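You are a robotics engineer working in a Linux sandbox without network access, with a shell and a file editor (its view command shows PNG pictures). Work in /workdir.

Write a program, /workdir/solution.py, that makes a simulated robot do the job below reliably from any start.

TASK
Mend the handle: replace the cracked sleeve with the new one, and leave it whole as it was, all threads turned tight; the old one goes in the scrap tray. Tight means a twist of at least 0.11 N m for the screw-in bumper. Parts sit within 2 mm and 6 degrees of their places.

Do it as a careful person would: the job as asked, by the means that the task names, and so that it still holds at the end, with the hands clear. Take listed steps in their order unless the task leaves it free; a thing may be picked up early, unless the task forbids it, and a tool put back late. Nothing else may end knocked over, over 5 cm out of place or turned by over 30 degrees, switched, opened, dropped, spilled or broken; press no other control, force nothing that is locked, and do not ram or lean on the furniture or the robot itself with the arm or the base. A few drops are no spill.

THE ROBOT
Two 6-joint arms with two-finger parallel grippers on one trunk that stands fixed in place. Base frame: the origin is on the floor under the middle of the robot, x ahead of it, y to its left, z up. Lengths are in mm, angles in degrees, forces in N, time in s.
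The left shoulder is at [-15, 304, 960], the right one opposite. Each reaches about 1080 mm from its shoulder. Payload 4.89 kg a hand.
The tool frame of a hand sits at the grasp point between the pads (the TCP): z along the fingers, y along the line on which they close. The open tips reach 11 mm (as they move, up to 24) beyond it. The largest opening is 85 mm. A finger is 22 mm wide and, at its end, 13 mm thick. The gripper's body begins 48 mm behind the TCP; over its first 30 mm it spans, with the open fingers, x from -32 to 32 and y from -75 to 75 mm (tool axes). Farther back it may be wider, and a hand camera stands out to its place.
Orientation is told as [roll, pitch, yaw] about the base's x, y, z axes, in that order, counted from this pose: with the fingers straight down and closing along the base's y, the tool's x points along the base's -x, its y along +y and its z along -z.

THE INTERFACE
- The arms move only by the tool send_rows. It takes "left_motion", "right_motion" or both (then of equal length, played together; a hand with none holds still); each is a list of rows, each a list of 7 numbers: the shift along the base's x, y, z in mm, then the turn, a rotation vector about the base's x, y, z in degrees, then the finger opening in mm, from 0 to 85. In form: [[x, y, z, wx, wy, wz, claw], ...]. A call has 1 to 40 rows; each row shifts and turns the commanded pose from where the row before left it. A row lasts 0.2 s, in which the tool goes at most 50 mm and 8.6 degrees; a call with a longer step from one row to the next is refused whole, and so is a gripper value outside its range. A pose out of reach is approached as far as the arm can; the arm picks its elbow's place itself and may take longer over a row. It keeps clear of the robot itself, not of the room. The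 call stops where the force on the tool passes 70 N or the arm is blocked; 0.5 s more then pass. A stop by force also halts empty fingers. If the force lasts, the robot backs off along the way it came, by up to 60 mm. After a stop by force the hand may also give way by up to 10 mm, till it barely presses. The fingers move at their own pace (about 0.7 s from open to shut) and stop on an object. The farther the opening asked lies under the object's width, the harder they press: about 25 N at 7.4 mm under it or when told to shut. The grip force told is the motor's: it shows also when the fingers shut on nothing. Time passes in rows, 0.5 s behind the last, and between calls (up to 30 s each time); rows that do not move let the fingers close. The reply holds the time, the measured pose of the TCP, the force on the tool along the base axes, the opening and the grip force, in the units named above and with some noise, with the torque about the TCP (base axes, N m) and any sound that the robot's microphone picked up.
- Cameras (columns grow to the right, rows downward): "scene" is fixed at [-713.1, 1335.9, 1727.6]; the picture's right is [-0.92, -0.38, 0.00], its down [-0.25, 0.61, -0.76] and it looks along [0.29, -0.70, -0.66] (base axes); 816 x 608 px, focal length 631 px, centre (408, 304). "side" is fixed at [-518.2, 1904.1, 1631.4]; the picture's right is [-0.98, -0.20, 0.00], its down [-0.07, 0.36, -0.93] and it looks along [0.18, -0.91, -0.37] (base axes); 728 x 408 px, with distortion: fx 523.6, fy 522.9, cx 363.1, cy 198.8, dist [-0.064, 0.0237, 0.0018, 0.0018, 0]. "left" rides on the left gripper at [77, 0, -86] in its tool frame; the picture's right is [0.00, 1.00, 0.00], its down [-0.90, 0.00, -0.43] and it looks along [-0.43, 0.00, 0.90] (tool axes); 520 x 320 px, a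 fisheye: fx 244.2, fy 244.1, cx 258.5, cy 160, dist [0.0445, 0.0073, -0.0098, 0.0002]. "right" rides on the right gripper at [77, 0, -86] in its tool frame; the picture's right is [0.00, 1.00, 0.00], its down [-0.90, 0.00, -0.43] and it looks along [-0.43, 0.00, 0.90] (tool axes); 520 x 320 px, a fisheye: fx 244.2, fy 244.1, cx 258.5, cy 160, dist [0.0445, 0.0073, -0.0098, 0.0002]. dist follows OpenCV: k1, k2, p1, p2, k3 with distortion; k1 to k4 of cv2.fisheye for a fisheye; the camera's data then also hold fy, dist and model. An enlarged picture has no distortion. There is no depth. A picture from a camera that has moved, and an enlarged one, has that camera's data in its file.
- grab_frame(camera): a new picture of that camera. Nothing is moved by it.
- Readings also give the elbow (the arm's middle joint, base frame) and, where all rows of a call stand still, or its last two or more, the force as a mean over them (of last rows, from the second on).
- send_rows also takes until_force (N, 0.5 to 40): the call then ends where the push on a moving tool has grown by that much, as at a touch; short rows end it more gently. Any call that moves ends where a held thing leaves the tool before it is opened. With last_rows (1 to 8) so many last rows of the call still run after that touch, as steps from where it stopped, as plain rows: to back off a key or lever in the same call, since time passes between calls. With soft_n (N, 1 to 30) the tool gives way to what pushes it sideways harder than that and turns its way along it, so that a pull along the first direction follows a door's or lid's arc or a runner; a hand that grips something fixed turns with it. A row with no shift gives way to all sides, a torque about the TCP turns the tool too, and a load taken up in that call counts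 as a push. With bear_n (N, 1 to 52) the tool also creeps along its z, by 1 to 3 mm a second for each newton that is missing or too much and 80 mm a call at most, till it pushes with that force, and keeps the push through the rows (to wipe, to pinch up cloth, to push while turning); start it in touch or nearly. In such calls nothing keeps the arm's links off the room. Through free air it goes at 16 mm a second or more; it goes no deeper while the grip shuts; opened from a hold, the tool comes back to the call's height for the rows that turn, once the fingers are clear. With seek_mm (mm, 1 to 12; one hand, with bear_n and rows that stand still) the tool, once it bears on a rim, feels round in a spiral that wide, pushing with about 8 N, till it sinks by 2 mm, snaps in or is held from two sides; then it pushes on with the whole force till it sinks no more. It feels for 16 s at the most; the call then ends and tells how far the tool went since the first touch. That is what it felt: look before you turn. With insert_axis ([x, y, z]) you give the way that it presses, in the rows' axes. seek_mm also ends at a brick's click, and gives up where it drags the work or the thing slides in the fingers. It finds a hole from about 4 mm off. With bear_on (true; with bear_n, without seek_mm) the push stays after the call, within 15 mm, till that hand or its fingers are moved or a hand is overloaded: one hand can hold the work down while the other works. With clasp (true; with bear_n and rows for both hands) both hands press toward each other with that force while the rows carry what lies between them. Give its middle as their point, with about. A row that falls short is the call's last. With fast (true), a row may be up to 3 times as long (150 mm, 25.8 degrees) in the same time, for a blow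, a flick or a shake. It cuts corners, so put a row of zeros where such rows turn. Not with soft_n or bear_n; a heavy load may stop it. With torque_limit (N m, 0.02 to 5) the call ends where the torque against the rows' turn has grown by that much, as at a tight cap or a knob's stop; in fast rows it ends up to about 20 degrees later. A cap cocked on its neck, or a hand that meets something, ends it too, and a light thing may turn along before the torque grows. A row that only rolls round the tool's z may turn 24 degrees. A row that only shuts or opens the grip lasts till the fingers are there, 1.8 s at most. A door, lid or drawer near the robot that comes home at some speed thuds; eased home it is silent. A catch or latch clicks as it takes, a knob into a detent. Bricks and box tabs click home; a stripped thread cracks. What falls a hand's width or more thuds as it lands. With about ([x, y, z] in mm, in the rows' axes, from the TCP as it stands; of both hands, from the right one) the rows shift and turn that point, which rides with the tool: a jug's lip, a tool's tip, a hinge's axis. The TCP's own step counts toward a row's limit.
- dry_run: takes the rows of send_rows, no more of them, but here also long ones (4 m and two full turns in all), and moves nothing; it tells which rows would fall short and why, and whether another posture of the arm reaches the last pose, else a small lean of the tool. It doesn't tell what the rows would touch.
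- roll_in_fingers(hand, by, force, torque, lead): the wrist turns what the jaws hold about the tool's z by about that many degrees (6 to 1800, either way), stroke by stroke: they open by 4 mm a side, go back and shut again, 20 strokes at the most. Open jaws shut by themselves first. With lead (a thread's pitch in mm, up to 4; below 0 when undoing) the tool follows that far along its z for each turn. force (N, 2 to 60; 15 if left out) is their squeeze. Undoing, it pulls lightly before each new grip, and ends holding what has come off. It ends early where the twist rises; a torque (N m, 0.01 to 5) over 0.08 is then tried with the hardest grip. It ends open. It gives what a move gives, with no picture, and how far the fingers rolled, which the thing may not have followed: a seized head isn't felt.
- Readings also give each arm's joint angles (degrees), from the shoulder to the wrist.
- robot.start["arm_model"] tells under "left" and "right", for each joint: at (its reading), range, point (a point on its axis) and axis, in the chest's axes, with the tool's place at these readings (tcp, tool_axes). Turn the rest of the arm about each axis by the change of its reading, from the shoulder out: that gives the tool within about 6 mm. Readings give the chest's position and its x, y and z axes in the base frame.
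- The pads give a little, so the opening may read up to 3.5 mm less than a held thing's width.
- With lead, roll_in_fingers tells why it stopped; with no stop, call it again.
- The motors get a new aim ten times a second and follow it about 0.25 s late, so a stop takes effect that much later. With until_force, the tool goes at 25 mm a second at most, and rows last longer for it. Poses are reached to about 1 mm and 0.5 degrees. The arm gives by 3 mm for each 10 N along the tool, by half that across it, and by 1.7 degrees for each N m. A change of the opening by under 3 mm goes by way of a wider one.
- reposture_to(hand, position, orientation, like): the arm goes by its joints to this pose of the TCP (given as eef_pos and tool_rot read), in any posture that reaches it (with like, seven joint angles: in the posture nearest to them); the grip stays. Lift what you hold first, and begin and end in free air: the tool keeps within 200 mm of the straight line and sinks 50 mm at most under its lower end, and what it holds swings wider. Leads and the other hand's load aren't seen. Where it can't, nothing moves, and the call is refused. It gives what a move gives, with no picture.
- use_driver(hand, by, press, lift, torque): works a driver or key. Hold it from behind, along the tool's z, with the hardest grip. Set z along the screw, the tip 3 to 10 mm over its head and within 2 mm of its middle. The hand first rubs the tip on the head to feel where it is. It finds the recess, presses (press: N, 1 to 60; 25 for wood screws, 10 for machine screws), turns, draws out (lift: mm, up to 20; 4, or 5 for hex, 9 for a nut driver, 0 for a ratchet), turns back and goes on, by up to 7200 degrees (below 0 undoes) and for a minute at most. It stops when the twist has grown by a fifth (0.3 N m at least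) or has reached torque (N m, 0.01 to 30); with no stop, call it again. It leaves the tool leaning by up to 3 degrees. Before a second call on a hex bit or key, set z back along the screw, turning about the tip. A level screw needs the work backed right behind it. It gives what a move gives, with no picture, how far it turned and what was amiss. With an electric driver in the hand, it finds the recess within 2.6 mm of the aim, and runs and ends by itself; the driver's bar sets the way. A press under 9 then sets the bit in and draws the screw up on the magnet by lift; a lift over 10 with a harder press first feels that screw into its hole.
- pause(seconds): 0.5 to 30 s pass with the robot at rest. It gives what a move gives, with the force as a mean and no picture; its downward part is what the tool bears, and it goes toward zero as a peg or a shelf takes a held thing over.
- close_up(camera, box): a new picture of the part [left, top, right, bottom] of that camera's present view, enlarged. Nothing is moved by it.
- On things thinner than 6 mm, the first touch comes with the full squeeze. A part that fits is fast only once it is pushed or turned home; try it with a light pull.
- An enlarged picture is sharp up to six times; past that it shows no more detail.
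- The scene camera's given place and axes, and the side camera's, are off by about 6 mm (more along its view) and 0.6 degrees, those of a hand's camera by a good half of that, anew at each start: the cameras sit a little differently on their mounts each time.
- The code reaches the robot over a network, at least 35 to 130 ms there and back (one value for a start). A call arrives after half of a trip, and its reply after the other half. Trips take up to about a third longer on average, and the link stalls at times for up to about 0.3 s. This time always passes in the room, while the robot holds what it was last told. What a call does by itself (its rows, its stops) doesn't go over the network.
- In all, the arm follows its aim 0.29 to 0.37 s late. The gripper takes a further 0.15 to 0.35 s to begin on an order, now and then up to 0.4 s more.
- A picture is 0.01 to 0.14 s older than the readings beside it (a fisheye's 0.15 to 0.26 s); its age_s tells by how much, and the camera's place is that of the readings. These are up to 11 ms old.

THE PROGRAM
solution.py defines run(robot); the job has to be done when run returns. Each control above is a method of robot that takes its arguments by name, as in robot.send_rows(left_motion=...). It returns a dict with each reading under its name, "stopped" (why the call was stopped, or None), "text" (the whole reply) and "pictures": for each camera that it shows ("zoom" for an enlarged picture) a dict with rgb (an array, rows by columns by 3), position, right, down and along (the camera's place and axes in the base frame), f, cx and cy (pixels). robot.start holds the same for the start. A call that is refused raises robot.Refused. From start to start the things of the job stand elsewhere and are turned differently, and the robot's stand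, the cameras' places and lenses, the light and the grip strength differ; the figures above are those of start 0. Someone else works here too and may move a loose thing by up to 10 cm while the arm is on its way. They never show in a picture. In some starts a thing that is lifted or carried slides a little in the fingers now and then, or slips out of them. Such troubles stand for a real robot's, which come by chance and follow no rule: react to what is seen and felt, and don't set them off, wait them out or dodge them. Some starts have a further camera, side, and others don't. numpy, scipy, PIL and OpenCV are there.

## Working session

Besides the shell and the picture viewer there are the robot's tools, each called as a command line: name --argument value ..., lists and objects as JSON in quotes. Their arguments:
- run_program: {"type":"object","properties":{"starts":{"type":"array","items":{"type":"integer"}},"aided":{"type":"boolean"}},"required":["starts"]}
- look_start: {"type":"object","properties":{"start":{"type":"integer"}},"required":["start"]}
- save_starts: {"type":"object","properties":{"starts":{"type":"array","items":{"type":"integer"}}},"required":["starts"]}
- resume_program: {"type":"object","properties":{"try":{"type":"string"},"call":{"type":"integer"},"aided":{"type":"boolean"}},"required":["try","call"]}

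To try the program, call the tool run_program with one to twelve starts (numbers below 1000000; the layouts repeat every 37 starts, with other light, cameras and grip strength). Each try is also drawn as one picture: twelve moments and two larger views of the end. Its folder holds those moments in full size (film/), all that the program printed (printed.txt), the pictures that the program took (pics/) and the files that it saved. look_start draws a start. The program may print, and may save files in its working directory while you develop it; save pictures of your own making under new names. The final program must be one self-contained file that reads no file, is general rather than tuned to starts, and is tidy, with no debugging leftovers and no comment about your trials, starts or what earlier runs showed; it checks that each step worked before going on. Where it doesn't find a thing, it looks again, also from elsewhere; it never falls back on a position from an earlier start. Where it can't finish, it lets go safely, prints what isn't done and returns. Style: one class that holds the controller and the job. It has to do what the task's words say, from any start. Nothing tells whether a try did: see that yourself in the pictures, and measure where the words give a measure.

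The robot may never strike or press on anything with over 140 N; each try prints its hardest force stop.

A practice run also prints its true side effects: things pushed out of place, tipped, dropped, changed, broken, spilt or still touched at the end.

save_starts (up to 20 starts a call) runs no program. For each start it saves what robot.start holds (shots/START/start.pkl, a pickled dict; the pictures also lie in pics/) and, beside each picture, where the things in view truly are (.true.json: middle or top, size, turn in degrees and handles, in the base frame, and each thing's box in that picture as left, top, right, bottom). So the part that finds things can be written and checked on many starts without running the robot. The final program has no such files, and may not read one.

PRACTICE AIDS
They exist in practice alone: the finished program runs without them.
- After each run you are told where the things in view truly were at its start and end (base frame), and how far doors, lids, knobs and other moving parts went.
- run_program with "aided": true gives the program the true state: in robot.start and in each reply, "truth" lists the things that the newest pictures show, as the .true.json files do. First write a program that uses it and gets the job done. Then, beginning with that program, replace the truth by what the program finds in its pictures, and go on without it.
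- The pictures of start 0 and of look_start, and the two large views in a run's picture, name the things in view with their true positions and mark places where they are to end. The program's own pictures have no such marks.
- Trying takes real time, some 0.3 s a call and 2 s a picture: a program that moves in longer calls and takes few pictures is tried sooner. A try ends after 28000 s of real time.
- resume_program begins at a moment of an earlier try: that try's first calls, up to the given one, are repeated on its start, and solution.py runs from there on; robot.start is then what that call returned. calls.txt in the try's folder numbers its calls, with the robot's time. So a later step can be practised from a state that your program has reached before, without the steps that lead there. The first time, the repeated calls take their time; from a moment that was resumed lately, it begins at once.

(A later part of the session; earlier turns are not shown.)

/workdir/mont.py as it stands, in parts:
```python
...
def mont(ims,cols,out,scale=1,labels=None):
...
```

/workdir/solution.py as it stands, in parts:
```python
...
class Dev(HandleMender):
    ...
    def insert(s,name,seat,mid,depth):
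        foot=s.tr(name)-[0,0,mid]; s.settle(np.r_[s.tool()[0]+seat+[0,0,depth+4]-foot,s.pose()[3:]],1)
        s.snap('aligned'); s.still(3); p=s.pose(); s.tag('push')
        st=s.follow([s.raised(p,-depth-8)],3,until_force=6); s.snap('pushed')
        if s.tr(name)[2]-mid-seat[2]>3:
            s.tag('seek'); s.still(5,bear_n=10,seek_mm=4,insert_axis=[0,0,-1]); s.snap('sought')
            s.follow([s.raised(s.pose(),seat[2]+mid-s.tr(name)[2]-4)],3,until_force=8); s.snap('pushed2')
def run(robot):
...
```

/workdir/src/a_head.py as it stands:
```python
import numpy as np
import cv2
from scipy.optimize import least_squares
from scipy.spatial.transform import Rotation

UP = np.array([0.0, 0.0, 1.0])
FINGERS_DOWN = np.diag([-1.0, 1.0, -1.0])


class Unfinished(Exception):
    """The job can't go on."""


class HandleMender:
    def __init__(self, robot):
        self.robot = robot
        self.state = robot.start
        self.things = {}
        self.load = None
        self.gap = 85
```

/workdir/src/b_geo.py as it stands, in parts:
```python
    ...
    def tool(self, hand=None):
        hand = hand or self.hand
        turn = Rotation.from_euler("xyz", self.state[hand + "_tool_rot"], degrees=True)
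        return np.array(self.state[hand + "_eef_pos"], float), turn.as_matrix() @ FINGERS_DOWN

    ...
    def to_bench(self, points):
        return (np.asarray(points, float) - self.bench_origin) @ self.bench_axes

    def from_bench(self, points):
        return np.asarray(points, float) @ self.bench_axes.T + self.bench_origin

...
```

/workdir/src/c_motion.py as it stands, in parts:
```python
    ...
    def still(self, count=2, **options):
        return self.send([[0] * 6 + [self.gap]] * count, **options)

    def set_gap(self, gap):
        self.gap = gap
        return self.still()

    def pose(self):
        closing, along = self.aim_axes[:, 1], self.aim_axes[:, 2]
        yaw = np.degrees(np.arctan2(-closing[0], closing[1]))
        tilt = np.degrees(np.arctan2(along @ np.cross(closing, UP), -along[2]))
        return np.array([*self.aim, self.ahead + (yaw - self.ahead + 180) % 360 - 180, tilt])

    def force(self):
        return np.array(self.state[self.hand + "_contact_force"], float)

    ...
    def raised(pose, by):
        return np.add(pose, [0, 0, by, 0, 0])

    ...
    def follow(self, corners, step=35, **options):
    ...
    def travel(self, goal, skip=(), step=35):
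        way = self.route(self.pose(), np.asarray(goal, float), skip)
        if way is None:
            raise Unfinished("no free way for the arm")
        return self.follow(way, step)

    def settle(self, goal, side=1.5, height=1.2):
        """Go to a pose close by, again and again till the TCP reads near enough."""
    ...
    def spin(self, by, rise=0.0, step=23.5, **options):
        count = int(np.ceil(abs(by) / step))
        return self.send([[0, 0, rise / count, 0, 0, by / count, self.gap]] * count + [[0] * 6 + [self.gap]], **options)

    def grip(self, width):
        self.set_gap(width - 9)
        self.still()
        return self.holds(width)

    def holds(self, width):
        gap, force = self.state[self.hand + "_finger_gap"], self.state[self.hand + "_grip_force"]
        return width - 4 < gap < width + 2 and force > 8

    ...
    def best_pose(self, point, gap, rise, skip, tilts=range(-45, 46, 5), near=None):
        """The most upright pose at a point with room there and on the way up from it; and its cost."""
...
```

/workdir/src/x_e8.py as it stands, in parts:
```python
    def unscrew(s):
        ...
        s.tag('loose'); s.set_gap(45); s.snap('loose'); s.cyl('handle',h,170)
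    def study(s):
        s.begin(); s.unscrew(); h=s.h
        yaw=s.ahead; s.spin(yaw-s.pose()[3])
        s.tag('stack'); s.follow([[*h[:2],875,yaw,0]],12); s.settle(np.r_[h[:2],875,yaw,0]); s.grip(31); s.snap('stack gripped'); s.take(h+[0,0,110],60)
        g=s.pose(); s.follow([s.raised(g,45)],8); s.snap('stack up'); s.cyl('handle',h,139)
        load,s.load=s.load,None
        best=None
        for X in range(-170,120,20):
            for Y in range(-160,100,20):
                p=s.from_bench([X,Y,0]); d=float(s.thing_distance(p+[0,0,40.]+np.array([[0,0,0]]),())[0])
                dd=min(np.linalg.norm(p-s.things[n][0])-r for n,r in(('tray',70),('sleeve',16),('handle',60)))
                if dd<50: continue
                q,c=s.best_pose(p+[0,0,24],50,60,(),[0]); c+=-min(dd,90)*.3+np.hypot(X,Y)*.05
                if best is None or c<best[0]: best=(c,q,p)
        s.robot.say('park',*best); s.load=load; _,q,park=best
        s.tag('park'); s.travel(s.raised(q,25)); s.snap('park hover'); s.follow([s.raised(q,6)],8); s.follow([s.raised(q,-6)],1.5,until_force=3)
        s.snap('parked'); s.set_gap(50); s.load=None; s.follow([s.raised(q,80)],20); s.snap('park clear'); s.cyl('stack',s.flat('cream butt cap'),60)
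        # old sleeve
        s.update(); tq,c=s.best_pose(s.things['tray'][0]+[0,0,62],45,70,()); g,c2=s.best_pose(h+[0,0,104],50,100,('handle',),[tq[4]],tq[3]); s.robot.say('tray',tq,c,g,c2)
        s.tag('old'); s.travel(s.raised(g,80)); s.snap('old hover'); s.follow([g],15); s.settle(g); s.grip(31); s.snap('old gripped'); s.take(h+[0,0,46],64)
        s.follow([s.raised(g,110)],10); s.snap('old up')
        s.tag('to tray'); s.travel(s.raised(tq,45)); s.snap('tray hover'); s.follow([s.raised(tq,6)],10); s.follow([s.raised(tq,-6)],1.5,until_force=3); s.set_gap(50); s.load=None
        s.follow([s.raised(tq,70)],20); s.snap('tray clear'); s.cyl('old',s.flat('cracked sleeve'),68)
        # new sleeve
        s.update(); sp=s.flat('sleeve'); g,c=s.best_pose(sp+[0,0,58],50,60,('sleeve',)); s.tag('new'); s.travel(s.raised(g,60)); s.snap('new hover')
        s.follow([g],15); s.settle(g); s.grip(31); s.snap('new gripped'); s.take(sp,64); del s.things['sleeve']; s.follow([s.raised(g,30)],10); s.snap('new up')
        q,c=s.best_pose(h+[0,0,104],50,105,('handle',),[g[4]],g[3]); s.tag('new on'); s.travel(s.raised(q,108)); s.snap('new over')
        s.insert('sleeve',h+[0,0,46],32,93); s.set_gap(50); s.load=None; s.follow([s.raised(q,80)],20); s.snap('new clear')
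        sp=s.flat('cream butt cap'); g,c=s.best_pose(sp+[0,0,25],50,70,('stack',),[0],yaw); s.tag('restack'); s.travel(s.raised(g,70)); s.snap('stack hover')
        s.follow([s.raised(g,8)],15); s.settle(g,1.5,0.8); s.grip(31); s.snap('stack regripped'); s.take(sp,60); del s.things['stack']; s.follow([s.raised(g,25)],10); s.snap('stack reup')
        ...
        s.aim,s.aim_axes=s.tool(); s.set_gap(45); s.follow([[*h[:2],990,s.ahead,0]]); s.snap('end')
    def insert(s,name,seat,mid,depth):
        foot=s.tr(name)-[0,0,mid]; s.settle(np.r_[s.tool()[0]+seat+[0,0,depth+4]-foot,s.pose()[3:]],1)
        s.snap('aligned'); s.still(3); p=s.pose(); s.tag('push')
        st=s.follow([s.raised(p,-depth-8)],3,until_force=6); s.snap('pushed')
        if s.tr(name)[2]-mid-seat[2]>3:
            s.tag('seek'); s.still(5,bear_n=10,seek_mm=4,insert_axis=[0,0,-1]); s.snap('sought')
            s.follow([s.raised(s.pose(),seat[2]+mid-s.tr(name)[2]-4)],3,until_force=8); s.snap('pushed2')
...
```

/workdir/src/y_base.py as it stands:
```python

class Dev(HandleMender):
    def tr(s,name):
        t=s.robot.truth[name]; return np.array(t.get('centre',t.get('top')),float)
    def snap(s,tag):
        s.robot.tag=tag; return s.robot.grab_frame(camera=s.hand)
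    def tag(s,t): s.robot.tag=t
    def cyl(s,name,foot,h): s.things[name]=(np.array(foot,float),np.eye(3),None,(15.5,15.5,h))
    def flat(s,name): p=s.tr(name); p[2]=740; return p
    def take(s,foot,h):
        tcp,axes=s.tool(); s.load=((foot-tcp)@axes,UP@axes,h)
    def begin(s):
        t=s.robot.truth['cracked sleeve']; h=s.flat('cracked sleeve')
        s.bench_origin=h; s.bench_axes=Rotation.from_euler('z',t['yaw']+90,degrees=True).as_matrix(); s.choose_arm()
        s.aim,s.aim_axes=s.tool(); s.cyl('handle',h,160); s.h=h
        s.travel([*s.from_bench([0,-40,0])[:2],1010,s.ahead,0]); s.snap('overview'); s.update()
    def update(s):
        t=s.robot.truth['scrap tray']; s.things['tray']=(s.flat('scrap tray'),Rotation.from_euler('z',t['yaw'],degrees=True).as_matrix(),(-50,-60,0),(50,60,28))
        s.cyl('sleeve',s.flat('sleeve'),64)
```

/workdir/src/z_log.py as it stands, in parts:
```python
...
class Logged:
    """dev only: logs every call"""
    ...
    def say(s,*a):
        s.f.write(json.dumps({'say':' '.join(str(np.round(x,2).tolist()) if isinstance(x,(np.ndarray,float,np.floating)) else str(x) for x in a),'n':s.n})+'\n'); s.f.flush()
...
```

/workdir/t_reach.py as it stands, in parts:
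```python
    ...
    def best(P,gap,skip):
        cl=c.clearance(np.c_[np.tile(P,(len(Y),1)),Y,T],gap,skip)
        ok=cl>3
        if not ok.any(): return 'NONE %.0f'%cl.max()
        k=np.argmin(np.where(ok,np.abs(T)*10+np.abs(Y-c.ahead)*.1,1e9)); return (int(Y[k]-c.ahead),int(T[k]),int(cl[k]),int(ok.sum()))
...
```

```bash
cd /workdir && python3 - <<'E'
e=open('src/x_e8.py').read()
i=e.index('    def study(s)')
open('src/y_base.py','a').write(e[:i]+e[e.index('    def insert'):e.index('def run')])
open('src/x_e9.py','w').write('''
    def study(s):
        s.begin(); s.unscrew(); h=s.h
        yaw=s.ahead; s.spin(yaw-s.pose()[3]); K='black stitch ring'; Rr='red trim ring'; C='cream butt cap'
        rng=np.random.default_rng(1)
        for k in range(12):
            yaw=s.ahead+(0,0,20,-35,50,10)[k%6]; z=(874.5,876,873.5)[k%3]
            g=np.r_[h[:2],z,yaw,0]; s.tag('try%d'%k); s.gap=45; s.follow([g],12); s.settle(g); s.grip(31)
            out=[k,int(yaw-s.ahead),s.tool()[0]-[*h[:2],0],s.state[s.hand+'_finger_gap'],s.state[s.hand+'_grip_force'],'|']
            soft={'soft_n':2} if k>=6 else {}
            for up in ((5,10,15,20,26,45) if k%2 else (45,)):
                s.follow([s.raised(g,up)],8,**soft); out+=['%d/%d F%.0f'%(s.tr(C)[2]-s.tr(K)[2]-19,s.tr(C)[2]-s.tr(Rr)[2]-14 if Rr in s.robot.truth else 99,np.hypot(*s.force()[:2]))]
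            s.snap('up'); s.robot.say(*out,s.state[s.hand+'_finger_gap'])
            s.settle(s.raised(g,38)); s.tag('push'); st=s.follow([s.raised(g,-4)],3,until_force=5); zc=s.tr(C)[2]
            if zc>875:
                s.still(5,bear_n=10,seek_mm=4,insert_axis=[0,0,-1])
            s.set_gap(45); s.robot.say('   in',zc,s.tr(C),s.tr(K),s.tr('screw-in bumper'))
            if s.tr(C)[2]>875: break
        s.follow([s.raised(g,80)])
def run(robot):
    Dev(Logged(robot)).study()
''')
E
cat src/a_head.py src/b_geo.py src/c_motion.py src/z_log.py src/y_base.py src/x_e9.py > solution.py; python3 - <<'E'
from mont import *
mont(['/workdir/runs/013_start0/pics/%03d_right.png'%n for n in (56,58)]+['/workdir/runs/011_start0/pics/%03d_right.png'%n for n in (131,)],3,'/workdir/v/a.png')
E
```

```text
[ WARN:0@0.019] global loadsave.cpp:275 findDecoder imread_('/workdir/runs/013_start0/pics/056_right.png'): can't open/read file: check file path/integrity
[ WARN:0@0.019] global loadsave.cpp:275 findDecoder imread_('/workdir/runs/013_start0/pics/058_right.png'): can't open/read file: check file path/integrity
Traceback (most recent call last):
  File "<stdin>", line 2, in <module>
  File "/workdir/mont.py", line 4, in mont
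    ims=[cv2.resize(i,None,fx=scale,fy=scale,interpolation=cv2.INTER_CUBIC if scale>1 else cv2.INTER_AREA) for i in ims]
         ~~~~~~~~~~^^^^^^^^^^^^^^^^^^^^^^^^^^^^^^^^^^^^^^^^^^^^^^^^^^^^^^^^^^^^^^^^^^^^^^^^^^^^^^^^^^^^^^^
cv2.error: OpenCV(4.12.0) /io/opencv/modules/imgproc/src/resize.cpp:4208: error: (-215:Assertion failed) !ssize.empty() in function 'resize'
```

run_program --starts '[0,5]' --aided true

```text
start 0: the program ran to its end; ended at 392 s after 209 calls; force stops 0; side effects: none; picture: runs/014_start0/film.png
truly, at the start (base frame, mm): sleeve middle [824.0, -313.0, 772.0], turned -81.0 degrees; black stitch ring middle [733.0, -310.0, 853.0], turned -90.0 degrees; cream butt cap middle [733.0, -310.0, 872.0], turned -90.0 degrees; screw-in bumper middle [733.0, -310.0, 875.0], turned -90.0 degrees; cracked sleeve middle [733.0, -310.0, 818.0], turned -90.0 degrees; scrap tray top [763.0, -450.0, 744.0], turned -90.0 degrees; nickel joint pin middle [603.0, -71.0, 788.0], turned -90.0 degrees; brass joint ring middle [603.0, -17.0, 760.0], turned -90.0 degrees; black joint ring middle [603.0, 37.0, 760.0], turned -90.0 degrees; red joint protector middle [603.0, -125.0, 774.0], turned -90.0 degrees; cream joint collar middle [603.0, 91.0, 766.0], turned -90.0 degrees; joint parts board middle [603.0, 10.0, 755.0], turned -90.0 degrees; purple stitch ring middle [603.0, 145.0, 761.0], turned -90.0 degrees
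truly, at the end (base frame, mm): sleeve middle [824.0, -313.0, 772.0], turned -81.0 degrees; black stitch ring middle [733.0, -310.0, 853.0], turned -86.0 degrees; red trim ring middle [813.0, -220.0, 742.0], turned -20.0 degrees; cream butt cap middle [733.0, -310.0, 872.0], turned -96.0 degrees; screw-in bumper middle [733.0, -310.0, 884.0], turned 143.0 degrees; cracked sleeve middle [733.0, -310.0, 818.0], turned -91.0 degrees; scrap tray top [763.0, -450.0, 744.0], turned -90.0 degrees; scrap tray middle [763.0, -450.0, 754.0], turned -90.0 degrees; handle leaflet middle [964.0, -412.0, 873.0], turned -90.0 degrees; red joint protector middle [603.0, -125.0, 774.0], turned -90.0 degrees; nickel joint pin middle [603.0, -71.0, 788.0], turned -90.0 degrees; brass joint ring middle [603.0, -17.0, 760.0], turned -90.0 degrees; black joint ring middle [603.0, 37.0, 760.0], turned -90.0 degrees; cream joint collar middle [603.0, 91.0, 766.0], turned -90.0 degrees; joint parts board middle [603.0, 10.0, 755.0], turned -90.0 degrees; purple stitch ring middle [603.0, 145.0, 761.0], turned -90.0 degrees

start 5: the program ran to its end; ended at 366 s after 191 calls; force stops 0; side effects: none; picture: runs/014_start5/film.png
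truly, at the start (base frame, mm): sleeve middle [665.0, 317.0, 772.0], turned -169.0 degrees; black stitch ring middle [773.0, 334.0, 853.0], turned -45.0 degrees; cream butt cap middle [773.0, 334.0, 872.0], turned -45.0 degrees; screw-in bumper middle [773.0, 334.0, 875.0], turned -45.0 degrees; cracked sleeve middle [773.0, 334.0, 818.0], turned -45.0 degrees; scrap tray top [809.0, 146.0, 744.0], turned 122.0 degrees; nickel joint pin middle [512.0, 412.0, 788.0], turned -45.0 degrees; red joint protector middle [550.0, 373.0, 774.0], turned -45.0 degrees; brass joint ring middle [474.0, 450.0, 760.0], turned -45.0 degrees; black joint ring middle [436.0, 488.0, 760.0], turned -45.0 degrees; joint parts board middle [455.0, 469.0, 755.0], turned -45.0 degrees; cream joint collar middle [397.0, 526.0, 766.0], turned -45.0 degrees; pin joint leaflet middle [737.0, 772.0, 873.0], turned -45.0 degrees; purple stitch ring middle [359.0, 564.0, 761.0], turned -45.0 degrees
truly, at the end (base frame, mm): sleeve middle [665.0, 317.0, 772.0], turned -169.0 degrees; black stitch ring middle [773.0, 334.0, 853.0], turned -52.0 degrees; red trim ring middle [773.0, 334.0, 858.0], turned -52.0 degrees; cream butt cap middle [773.0, 334.0, 872.0], turned -49.0 degrees; screw-in bumper middle [773.0, 334.0, 884.0], turned -169.0 degrees; cracked sleeve middle [773.0, 334.0, 818.0], turned -45.0 degrees; scrap tray top [809.0, 146.0, 744.0], turned 122.0 degrees; scrap tray middle [809.0, 146.0, 754.0], turned 122.0 degrees; red joint protector middle [550.0, 373.0, 774.0], turned -45.0 degrees; nickel joint pin middle [512.0, 412.0, 788.0], turned -45.0 degrees; handle leaflet middle [1067.0, 479.0, 873.0], turned -43.0 degrees; brass joint ring middle [474.0, 450.0, 760.0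], turned -45.0 degrees; joint parts board middle [455.0, 469.0, 755.0], turned -45.0 degrees; black joint ring middle [436.0, 488.0, 760.0], turned -45.0 degrees
```

```bash
cd /workdir && for s in 0 5; do python3 showlog.py 014_start$s XXX; done
```

```text
  # 55 0 0 [-0.2, -0.4, 873.5] 30.9 21.3 | 0/0 F0 30.9
  # 59    in 899.0 [733.0, -311.0, 872.0] [733.0, -311.0, 853.0] [733.0, -310.0, 884.0]
  # 69 1 0 [-0.1, 0.0, 875.2] 31.5 19.8 | 1/1 F1 1/1 F1 1/1 F1 1/1 F1 0/0 F2 1/1 F1 31.5
  # 72    in 873.0 [732.0, -310.0, 872.0] [732.0, -310.0, 853.0] [733.0, -310.0, 884.0]
  # 80 2 20 [1.2, 0.1, 872.5] 30.2 20.1 | 0/0 F1 30.2
  # 83    in 873.0 [733.0, -310.0, 872.0] [733.0, -310.0, 853.0] [733.0, -310.0, 884.0]
  # 94 3 -35 [0.0, 0.1, 874.2] 30.2 20.1 | 1/1 F3 1/1 F4 0/0 F4 0/0 F4 1/1 F0 1/1 F1 30.2
  # 98    in 899.0 [733.0, -310.0, 872.0] [733.0, -310.0, 853.0] [733.0, -310.0, 884.0]
  # 104 4 50 [0.4, -0.7, 875.3] 30.1 20.5 | 0/0 F1 30.3
  # 108    in 899.0 [733.0, -310.0, 872.0] [733.0, -310.0, 853.0] [733.0, -310.0, 884.0]
  # 120 5 10 [1.2, -0.3, 872.6] 30.7 22.0 | 1/1 F3 1/1 F0 1/1 F0 0/0 F4 0/0 F3 0/0 F0 30.7
  # 123    in 873.0 [733.0, -310.0, 872.0] [733.0, -310.0, 853.0] [733.0, -310.0, 884.0]
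  # 128 6 0 [-0.3, -0.1, 874.0] 31.1 21.5 | 1/1 F0 31.1
  # 132    in 899.0 [733.0, -310.0, 872.0] [733.0, -310.0, 853.0] [733.0, -310.0, 884.0]
  # 144 7 0 [0.2, -0.1, 875.9] 31.3 20.2 | 1/1 F1 1/1 F1 1/1 F1 0/0 F1 1/0 F1 0/0 F0 31.3
  # 149    in 873.0 [733.0, -310.0, 872.0] [733.0, -310.0, 853.0] [733.0, -310.0, 884.0]
  # 154 8 20 [0.2, -0.9, 872.5] 30.9 24.8 | 0/0 F1 30.9
  # 160    in 899.0 [733.0, -310.0, 872.0] [733.0, -310.0, 853.0] [733.0, -310.0, 884.0]
  # 170 9 -35 [0.0, -0.9, 875.4] 30.7 19.9 | 0/0 F0 1/1 F1 1/1 F4 1/1 F1 0/0 F1 0/0 F0 30.7
  # 174    in 900.0 [733.0, -310.0, 872.0] [733.0, -310.0, 853.0] [733.0, -310.0, 884.0]
  # 179 10 50 [-0.8, 0.2, 875.1] 30.6 19.8 | 1/117 F1 25.7
  # 189    in 873.0 [733.0, -310.0, 872.0] [733.0, -310.0, 853.0] [733.0, -310.0, 884.0]
  # 203 11 10 [-0.3, -0.9, 874.1] 31.1 23.8 | 0/120 F1 0/126 F3 -1/128 F3 -1/135 F2 -1/140 F0 -1/159 F1 31.1
  # 208    in 897.0 [733.0, -310.0, 872.0] [733.0, -310.0, 853.0] [733.0, -310.0, 884.0]
  # 56 0 0 [-0.1, -1.0, 875.0] 30.4 40.9 | 1/1 F1 30.4
  # 62    in 899.0 [773.0, 335.0, 872.0] [773.0, 335.0, 853.0] [773.0, 334.0, 884.0]
  # 74 1 0 [0.7, -0.3, 875.1] 30.5 33.8 | 1/1 F2 0/0 F1 1/1 F4 1/1 F1 1/1 F0 0/0 F1 30.5
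  # 77    in 873.0 [773.0, 334.0, 872.0] [772.0, 334.0, 853.0] [773.0, 334.0, 884.0]
  # 82 2 20 [-0.1, 0.0, 874.6] 30.2 35.3 | 1/1 F1 30.2
  # 85    in 873.0 [772.0, 335.0, 872.0] [772.0, 335.0, 853.0] [773.0, 334.0, 884.0]
  # 95 3 -35 [0.7, -0.1, 873.9] 30.1 42.0 | 0/0 F2 1/1 F4 1/1 F4 0/0 F7 0/0 F5 1/1 F0 30.1
  # 99    in 895.0 [773.0, 335.0, 872.0] [773.0, 335.0, 853.0] [773.0, 334.0, 884.0]
  # 105 4 50 [0.1, 0.8, 877.2] 30.6 40.6 | 1/1 F1 30.6
  # 109    in 899.0 [773.0, 335.0, 872.0] [773.0, 334.0, 853.0] [773.0, 334.0, 884.0]
  # 119 5 10 [-0.3, 0.4, 873.1] 31.1 36.6 | 1/1 F1 1/1 F1 0/0 F2 1/1 F4 1/1 F0 0/0 F1 31.1
  # 122    in 873.0 [773.0, 334.0, 872.0] [773.0, 334.0, 853.0] [773.0, 334.0, 884.0]
  # 127 6 0 [-0.1, -0.2, 873.5] 31.6 40.7 | 0/0 F1 31.6
  # 130    in 873.0 [773.0, 334.0, 872.0] [773.0, 334.0, 853.0] [773.0, 334.0, 884.0]
  # 140 7 0 [-0.5, -0.2, 875.3] 31.5 34.2 | 1/1 F1 1/1 F1 0/0 F4 0/0 F4 1/1 F5 1/1 F1 31.5
  # 145    in 899.0 [773.0, 334.0, 872.0] [773.0, 334.0, 853.0] [773.0, 334.0, 884.0]
  # 150 8 20 [-0.7, -0.5, 872.7] 29.8 40.8 | 1/1 F0 29.8
  # 153    in 872.0 [773.0, 334.0, 872.0] [773.0, 334.0, 853.0] [773.0, 334.0, 884.0]
  # 163 9 -35 [-0.5, -0.3, 874.3] 30.6 41.7 | 0/0 F1 0/0 F1 0/0 F2 1/1 F2 1/1 F1 1/1 F1 30.6
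  # 166    in 873.0 [773.0, 334.0, 872.0] [773.0, 334.0, 853.0] [773.0, 334.0, 884.0]
  # 171 10 50 [-0.5, -0.9, 875.6] 30.5 40.8 | 1/1 F0 30.5
  # 175    in 899.0 [773.0, 335.0, 872.0] [773.0, 335.0, 853.0] [773.0, 334.0, 884.0]
  # 185 11 10 [-1.2, 0.7, 873.6] 30.7 35.5 | 0/0 F1 1/1 F3 1/1 F0 1/1 F0 0/0 F1 0/0 F1 30.7
  # 190    in 899.0 [773.0, 334.0, 872.0] [773.0, 334.0, 853.0] [773.0, 334.0, 884.0]
```

```bash
cd /workdir && python3 showlog.py 014_start0 . krcb 175-183 | cut -c1-400; ls runs/014_start0/pics | grep png | tr '\n' ' '; grep -c . runs/014_start0/calls.txt; head -3 runs/014_start0/calls.txt | cut -c1-150;  python3 showlog.py 014_start0 push c 56-59 | cut -c1-600
```

```text
175 try10 [14,-0.4,-0.1,1.4,0.17,-0.11,85.2,45] t340 p 732.2,-309.8,875 y48 F -0.6,-0.3,-0.7 T0.02 g44.7/0 |k 733,-310,853 |r 733,-310,858 |c 733,-310,872 |b 733,-310,884 y152
176 try10 [2,0,0,0,0,0,0,22] t342 p 732.2,-309.8,875.1 y48 F 0,0.1,-0.1 T-0.02 g30.6/19.8 |k 733,-310,853 |r 733,-310,858 |c 733,-310,873 |b 733,-310,884 y152
177 try10 [2,0,0,0,0,0,0,22] t343 p 732.2,-309.8,875.1 y48 F -0.1,-0.8,0.4 T0.02 g30.6/19.8 |k 733,-310,853 |r 733,-310,858 |c 733,-310,873 |b 733,-310,884 y152
178 try10 [8,0.53,-0.13,45.61,-0,-0,0,22] soft_n=2 t346 p 732.9,-310.9,920.5 y48 F 0.9,-0.5,-0.2 T-0.04 g25.7/9.6 ['heard: thud'] |k 733,-310,853 |r 813,-220,742 t180 |c 733,-310,873 t4 |b 729,-315,898 t16 y146
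179 up grab |k 733,-310,853 |c 733,-310,873 t4 |b 729,-315,898 t16 y146
  # 179 10 50 [-0.8, 0.2, 875.1] 30.6 19.8 | 1/117 F1 25.7
180 up [3,0.1,0.9,-6.5,0.14,0.01,0,22] t347 p 734.2,-308,918.6 y48 F -2.1,-0.5,8.5 T0.01 g25.7/8.9 |k 733,-310,853 |c 733,-310,873 t4 |b 730,-314,896 t14 y146
181 up [3,0,0,0,-0,0,-0,22] t349 p 734.3,-307.9,918.2 y48 F -0.6,0.8,6.5 T0.01 g25.7/8.9 |k 733,-310,853 |c 733,-310,873 t5 |b 730,-314,895 t14 y146
182 up [3,0,0,0,0,0,-0,22] t350 p 734.3,-308.3,918.8 y48 F -0.6,0.6,6.1 T-0.01 g25.7/9.3 |k 733,-310,853 |c 733,-310,873 t5 |b 730,-314,895 t14 y146
183 up [3,0,0,0,-0,0,-0,22] t352 p 734.4,-308.3,918.6 y48 F -1.2,1,5.5 T-0.01 g25.7/8.5 |k 733,-310,853 |c 733,-310,873 t5 |b 730,-314,895 t13 y146
000_left.png 000_right.png 000_scene.png 000_side.png 002_right.png 005_right.png 007_right.png 010_right.png 012_right.png 065_right.png 074_right.png 090_right.png 103_right.png 119_right.png 131_right.png 149_right.png 158_right.png 176_right.png 187_right.png 204_right.png 215_right.png 240_right.png 209
1 4.5 s send_rows
2 4.7 s grab_frame
3 6.3 s send_rows
57 push [17,0.06,-0.21,-42,0,-0,0,22] until_force=5 t124 p 733.1,-308.8,901.9 y-2 F 0.1,-0.3,0 T-0.02 g30.9/21.9 STOP  6 : the force on the tool ;  |c 735,-309,899 t3
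58 push [5,0,0,0,0,0,0,22] bear_n=10 seek_mm=4 insert_axis=[0, 0, -1] t133 p 732.5,-310.5,875.9 y-2 F 0.4,1,0 T0.01 g30.9/21.3 STOP  5 : it sank and bears again, or is held from two sides;  ['the right tool went since the first touch: [-0.5, -1.0, -0.2]'] |c 733,-311,873
59 push [2,0,0,0,0,0,0,45] t135 p 732.5,-310.5,875.9 y-2 F 0.3,-0.1,-0.5 T-0.01 g45.5/0 |c 733,-311,872
  # 59    in 899.0 [733.0, -311.0, 872.0] [733.0, -311.0, 853.0] [733.0, -310.0, 884.0]
```

```bash
cd /workdir
cat > src/x_e10.py <<'E'
    def zoom(s,point,size=130):
        import types
        c=s.robot.start['pictures'][s.hand]; p0,R0=s.start_tool; p,R=s.tool()
        d=((np.asarray(point)-p)@R)@R0.T+p0-c['position']; x,y,z=d@c['right'],d@c['down'],d@c['along']
        r=np.hypot(x,y); t=np.arctan2(r,z); t*=1+c['dist'][0]*t*t; u,v=c['cx']+c['f']*t*x/r,c['cy']+c['f']*t*y/r
        u=int(np.clip(u-size/2,0,520-size)); v=int(np.clip(v-size/2,0,320-size))
        return s.robot.close_up(camera=s.hand,box=[u,v,u+size,v+size])
    def state_of(s):
        return ' '.join('%s%s/%d'%(n.split()[0],s.to_bench(s.tr(n)).round().astype(int).tolist(),s.robot.truth[n].get('tilt',0)) for n in ('sleeve','cracked sleeve','black stitch ring','red trim ring','cream butt cap','screw-in bumper') if n in s.robot.truth)
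    def trouble(s,why):
        s.robot.say('TROUBLE',s.robot.tag,why,s.state['stopped'],'tcp',s.to_bench(s.tool()[0]).round(),s.state[s.hand+'_finger_gap'],s.state[s.hand+'_grip_force']); s.snap('trouble')
        s.robot.pause(seconds=1); s.set_gap(50); s.load=None; p=s.pose(); s.follow([s.raised(p,max(30,960-p[2]))]); s.snap('trouble'); s.zoom(s.h+[0,0,120])
        s.travel([*s.from_bench([0,-40,0])[:2],1010,s.ahead,0]); s.snap('trouble overview'); s.robot.say('  now',s.state_of())
        raise Unfinished(why)
    def chk(s,name,rel):
        p,R=s.tool(); now=(s.tr(name)-p)@R
        if not s.holds(31) or np.linalg.norm(now-rel)>25: s.trouble('lost '+name)
        if np.linalg.norm(now-rel)>2.5 or s.robot.truth[name]['tilt']>3: s.robot.say('SLID',s.robot.tag,name,(now-rel).round(1),s.robot.truth[name]['tilt'])
        if 'cap' in name:
            d=s.tr(name)-s.tr('black stitch ring')
            if np.linalg.norm(d-[0,0,19.5])>3: s.trouble('ring lost')
    def rel(s,name):
        p,R=s.tool(); return (s.tr(name)-p)@R
    def approach(s,name,key,z,rise,tilts=range(-45,46,5),near=None):
        for k in range(3):
            sp=s.things[key][0]; g,c=s.best_pose(sp+[0,0,z],50,rise,(key,),tilts,near); s.travel(s.raised(g,rise)); s.snap(key+' hover'); s.zoom(sp+[0,0,35])
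            if np.linalg.norm(s.flat(name)-sp)<3: return g
            s.robot.say('MOVED',name,s.to_bench(sp),s.state_of()); s.cyl(key,s.flat(name),62)
    def job(s):
        s.start_tool=None; s.begin(); st=s.state; s.state=s.robot.start; s.start_tool=s.tool(); s.state=st
        s.unscrew(); h=s.h; C='cream butt cap'
        yaw=s.ahead; s.spin(yaw-s.pose()[3]); s.zoom(h+[0,0,130])
        g=np.r_[h[:2],874.5,yaw,0]; s.tag('stack'); s.follow([g],12); s.settle(g); s.grip(31); s.snap('stack gripped'); s.take(h+[0,0,110],60); rel=s.rel(C)
        s.follow([s.raised(g,45)],8); s.chk(C,rel); s.snap('stack up'); s.zoom(s.tool()[0]-[0,0,15]); s.cyl('handle',h,139)
        load,s.load=s.load,None; best=None
        for X in range(-170,120,20):
            for Y in range(-160,100,20):
                p=s.from_bench([X,Y,0]); dd=min(np.linalg.norm(p-s.things[n][0])-r for n,r in(('tray',70),('sleeve',16),('handle',60)))
                if dd<45: continue
                q,c=s.best_pose(p+[0,0,24.5],50,60,(),[0]); c+=-min(dd,90)*.3+np.hypot(X,Y)*.05
                if best is None or c<best[0]: best=(c,q,p)
        s.load=load; _,q,park=best
        s.tag('park'); s.travel(s.raised(q,12)); s.chk(C,rel); s.snap('park hover'); s.follow([s.raised(q,-6)],2,until_force=3)
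        s.set_gap(50); s.load=None; s.follow([s.raised(q,70)],20); s.snap('park clear'); s.cyl('stack',s.flat(C),60); s.robot.say('parked',s.state_of())
        s.update(); tq,c=s.best_pose(s.things['tray'][0]+[0,0,62],45,70,()); g,c2=s.best_pose(h+[0,0,104],50,100,('handle',),[tq[4]],tq[3]); O='cracked sleeve'
        s.tag('old'); s.travel(s.raised(g,80)); s.snap('old hover'); s.zoom(h+[0,0,110]); s.follow([g],15); s.settle(g); s.grip(31); s.take(h+[0,0,46],64); rel=s.rel(O)
        s.tag('old lift'); s.follow([s.raised(g,110)],12); s.chk(O,rel); s.snap('old up')
        for k in range(3):
            s.tag('to tray'); s.travel(s.raised(tq,45)); s.chk(O,rel); s.snap('tray hover')
            if np.linalg.norm(s.flat('scrap tray')-s.things['tray'][0])<3: break
            s.robot.say('MOVED tray',s.things['tray'][0],s.flat('scrap tray')); s.update(); load,s.load=s.load,None; tq,c=s.best_pose(s.things['tray'][0]+[0,0,62],45,70,(),[tq[4]]); s.load=load
        s.follow([s.raised(tq,8)],10); s.follow([s.raised(tq,-6)],2,until_force=3); s.set_gap(50); s.load=None
        s.follow([s.raised(tq,70)],20); s.snap('tray clear'); s.cyl('old',s.flat(O),68)
        s.tag('new'); g=s.approach('sleeve','sleeve',58,60); sp=s.things['sleeve'][0]
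        s.follow([g],15); s.settle(g); s.grip(31); s.take(sp,64); rel=s.rel('sleeve'); del s.things['sleeve']; s.tag('new lift'); s.follow([s.raised(g,40)],10); s.chk('sleeve',rel); s.snap('new up')
        q,c=s.best_pose(h+[0,0,104],50,105,('handle',),[g[4]],g[3]); s.tag('new on'); s.travel(s.raised(q,108)); s.chk('sleeve',rel); s.snap('new over'); s.zoom(h+[0,0,180])
        s.insert('sleeve',h+[0,0,46],32,93); s.set_gap(50); s.load=None; s.follow([s.raised(q,80)],20); s.snap('new clear'); s.zoom(h+[0,0,110])
        s.tag('restack'); g=s.approach(C,'stack',25,70,[0],yaw); sp=s.things['stack'][0]
        s.follow([s.raised(g,8)],15); s.settle(g,1.5,0.8); s.grip(31); s.take(sp,60); rel=s.rel(C); del s.things['stack']; s.tag('relift'); s.follow([s.raised(g,40)],10); s.chk(C,rel); s.snap('stack reup')
        s.tag('stack on'); s.travel([*h[:2],874+45,yaw,0]); s.chk(C,rel); s.snap('stack over'); s.zoom(s.tool()[0]-[0,0,15]); s.insert(C,h+[0,0,110],22.5,29); s.set_gap(45); s.load=None
        s.follow([[*h[:2],920,yaw,0]],15); s.snap('stack on'); s.zoom(h+[0,0,130]); s.robot.say('assembled',s.state_of()); s.spin(150)
        for k in range(9):
            s.tag('in%d'%k); s.set_gap(17); st=s.spin(-300,-1.25,torque_limit=0.08); s.set_gap(36)
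            if st: break
            s.spin(s.ahead+150-s.pose()[3])
        s.spin(s.ahead-s.pose()[3]); B='screw-in bumper'; out=[k,s.robot.truth[B]['yaw'],s.tr(B)[2]]
        for tq in (0.12,0.16,0.2,0.3,0.45):
            s.tag('roll'); s.state=s.robot.roll_in_fingers(hand=s.hand,by=400,force=20,torque=tq,lead=1.5); out+=['|',tq,s.robot.truth[B]['yaw'],(s.state['stopped'] or '-')[-22:],'CRACK' if 'heard' in s.state['text'] else '']
        s.robot.say('tight',*out)
        s.aim,s.aim_axes=s.tool(); s.set_gap(45); s.follow([[*h[:2],990,s.ahead,0]]); s.snap('end')
        g,c=s.best_pose(h+[0,0,175]+0*UP,85,0,(),[35,40,45]); s.gap=85; s.travel(s.raised(g,25)); s.snap('side'); s.zoom(h+[0,0,120])
def run(robot):
    d=Dev(Logged(robot))
    try: d.job()
    except Unfinished as e: print('unfinished',e)
E
sed -i "s/s.snap('aligned'); s.still(3); //; s/; s.snap('pushed')//; s/; s.snap('sought')//; s/; s.snap('pushed2')//" src/y_base.py
cat src/a_head.py src/b_geo.py src/c_motion.py src/z_log.py src/y_base.py src/x_e10.py > solution.py; python3 -c "import solution"
```

```text
(no output)
```

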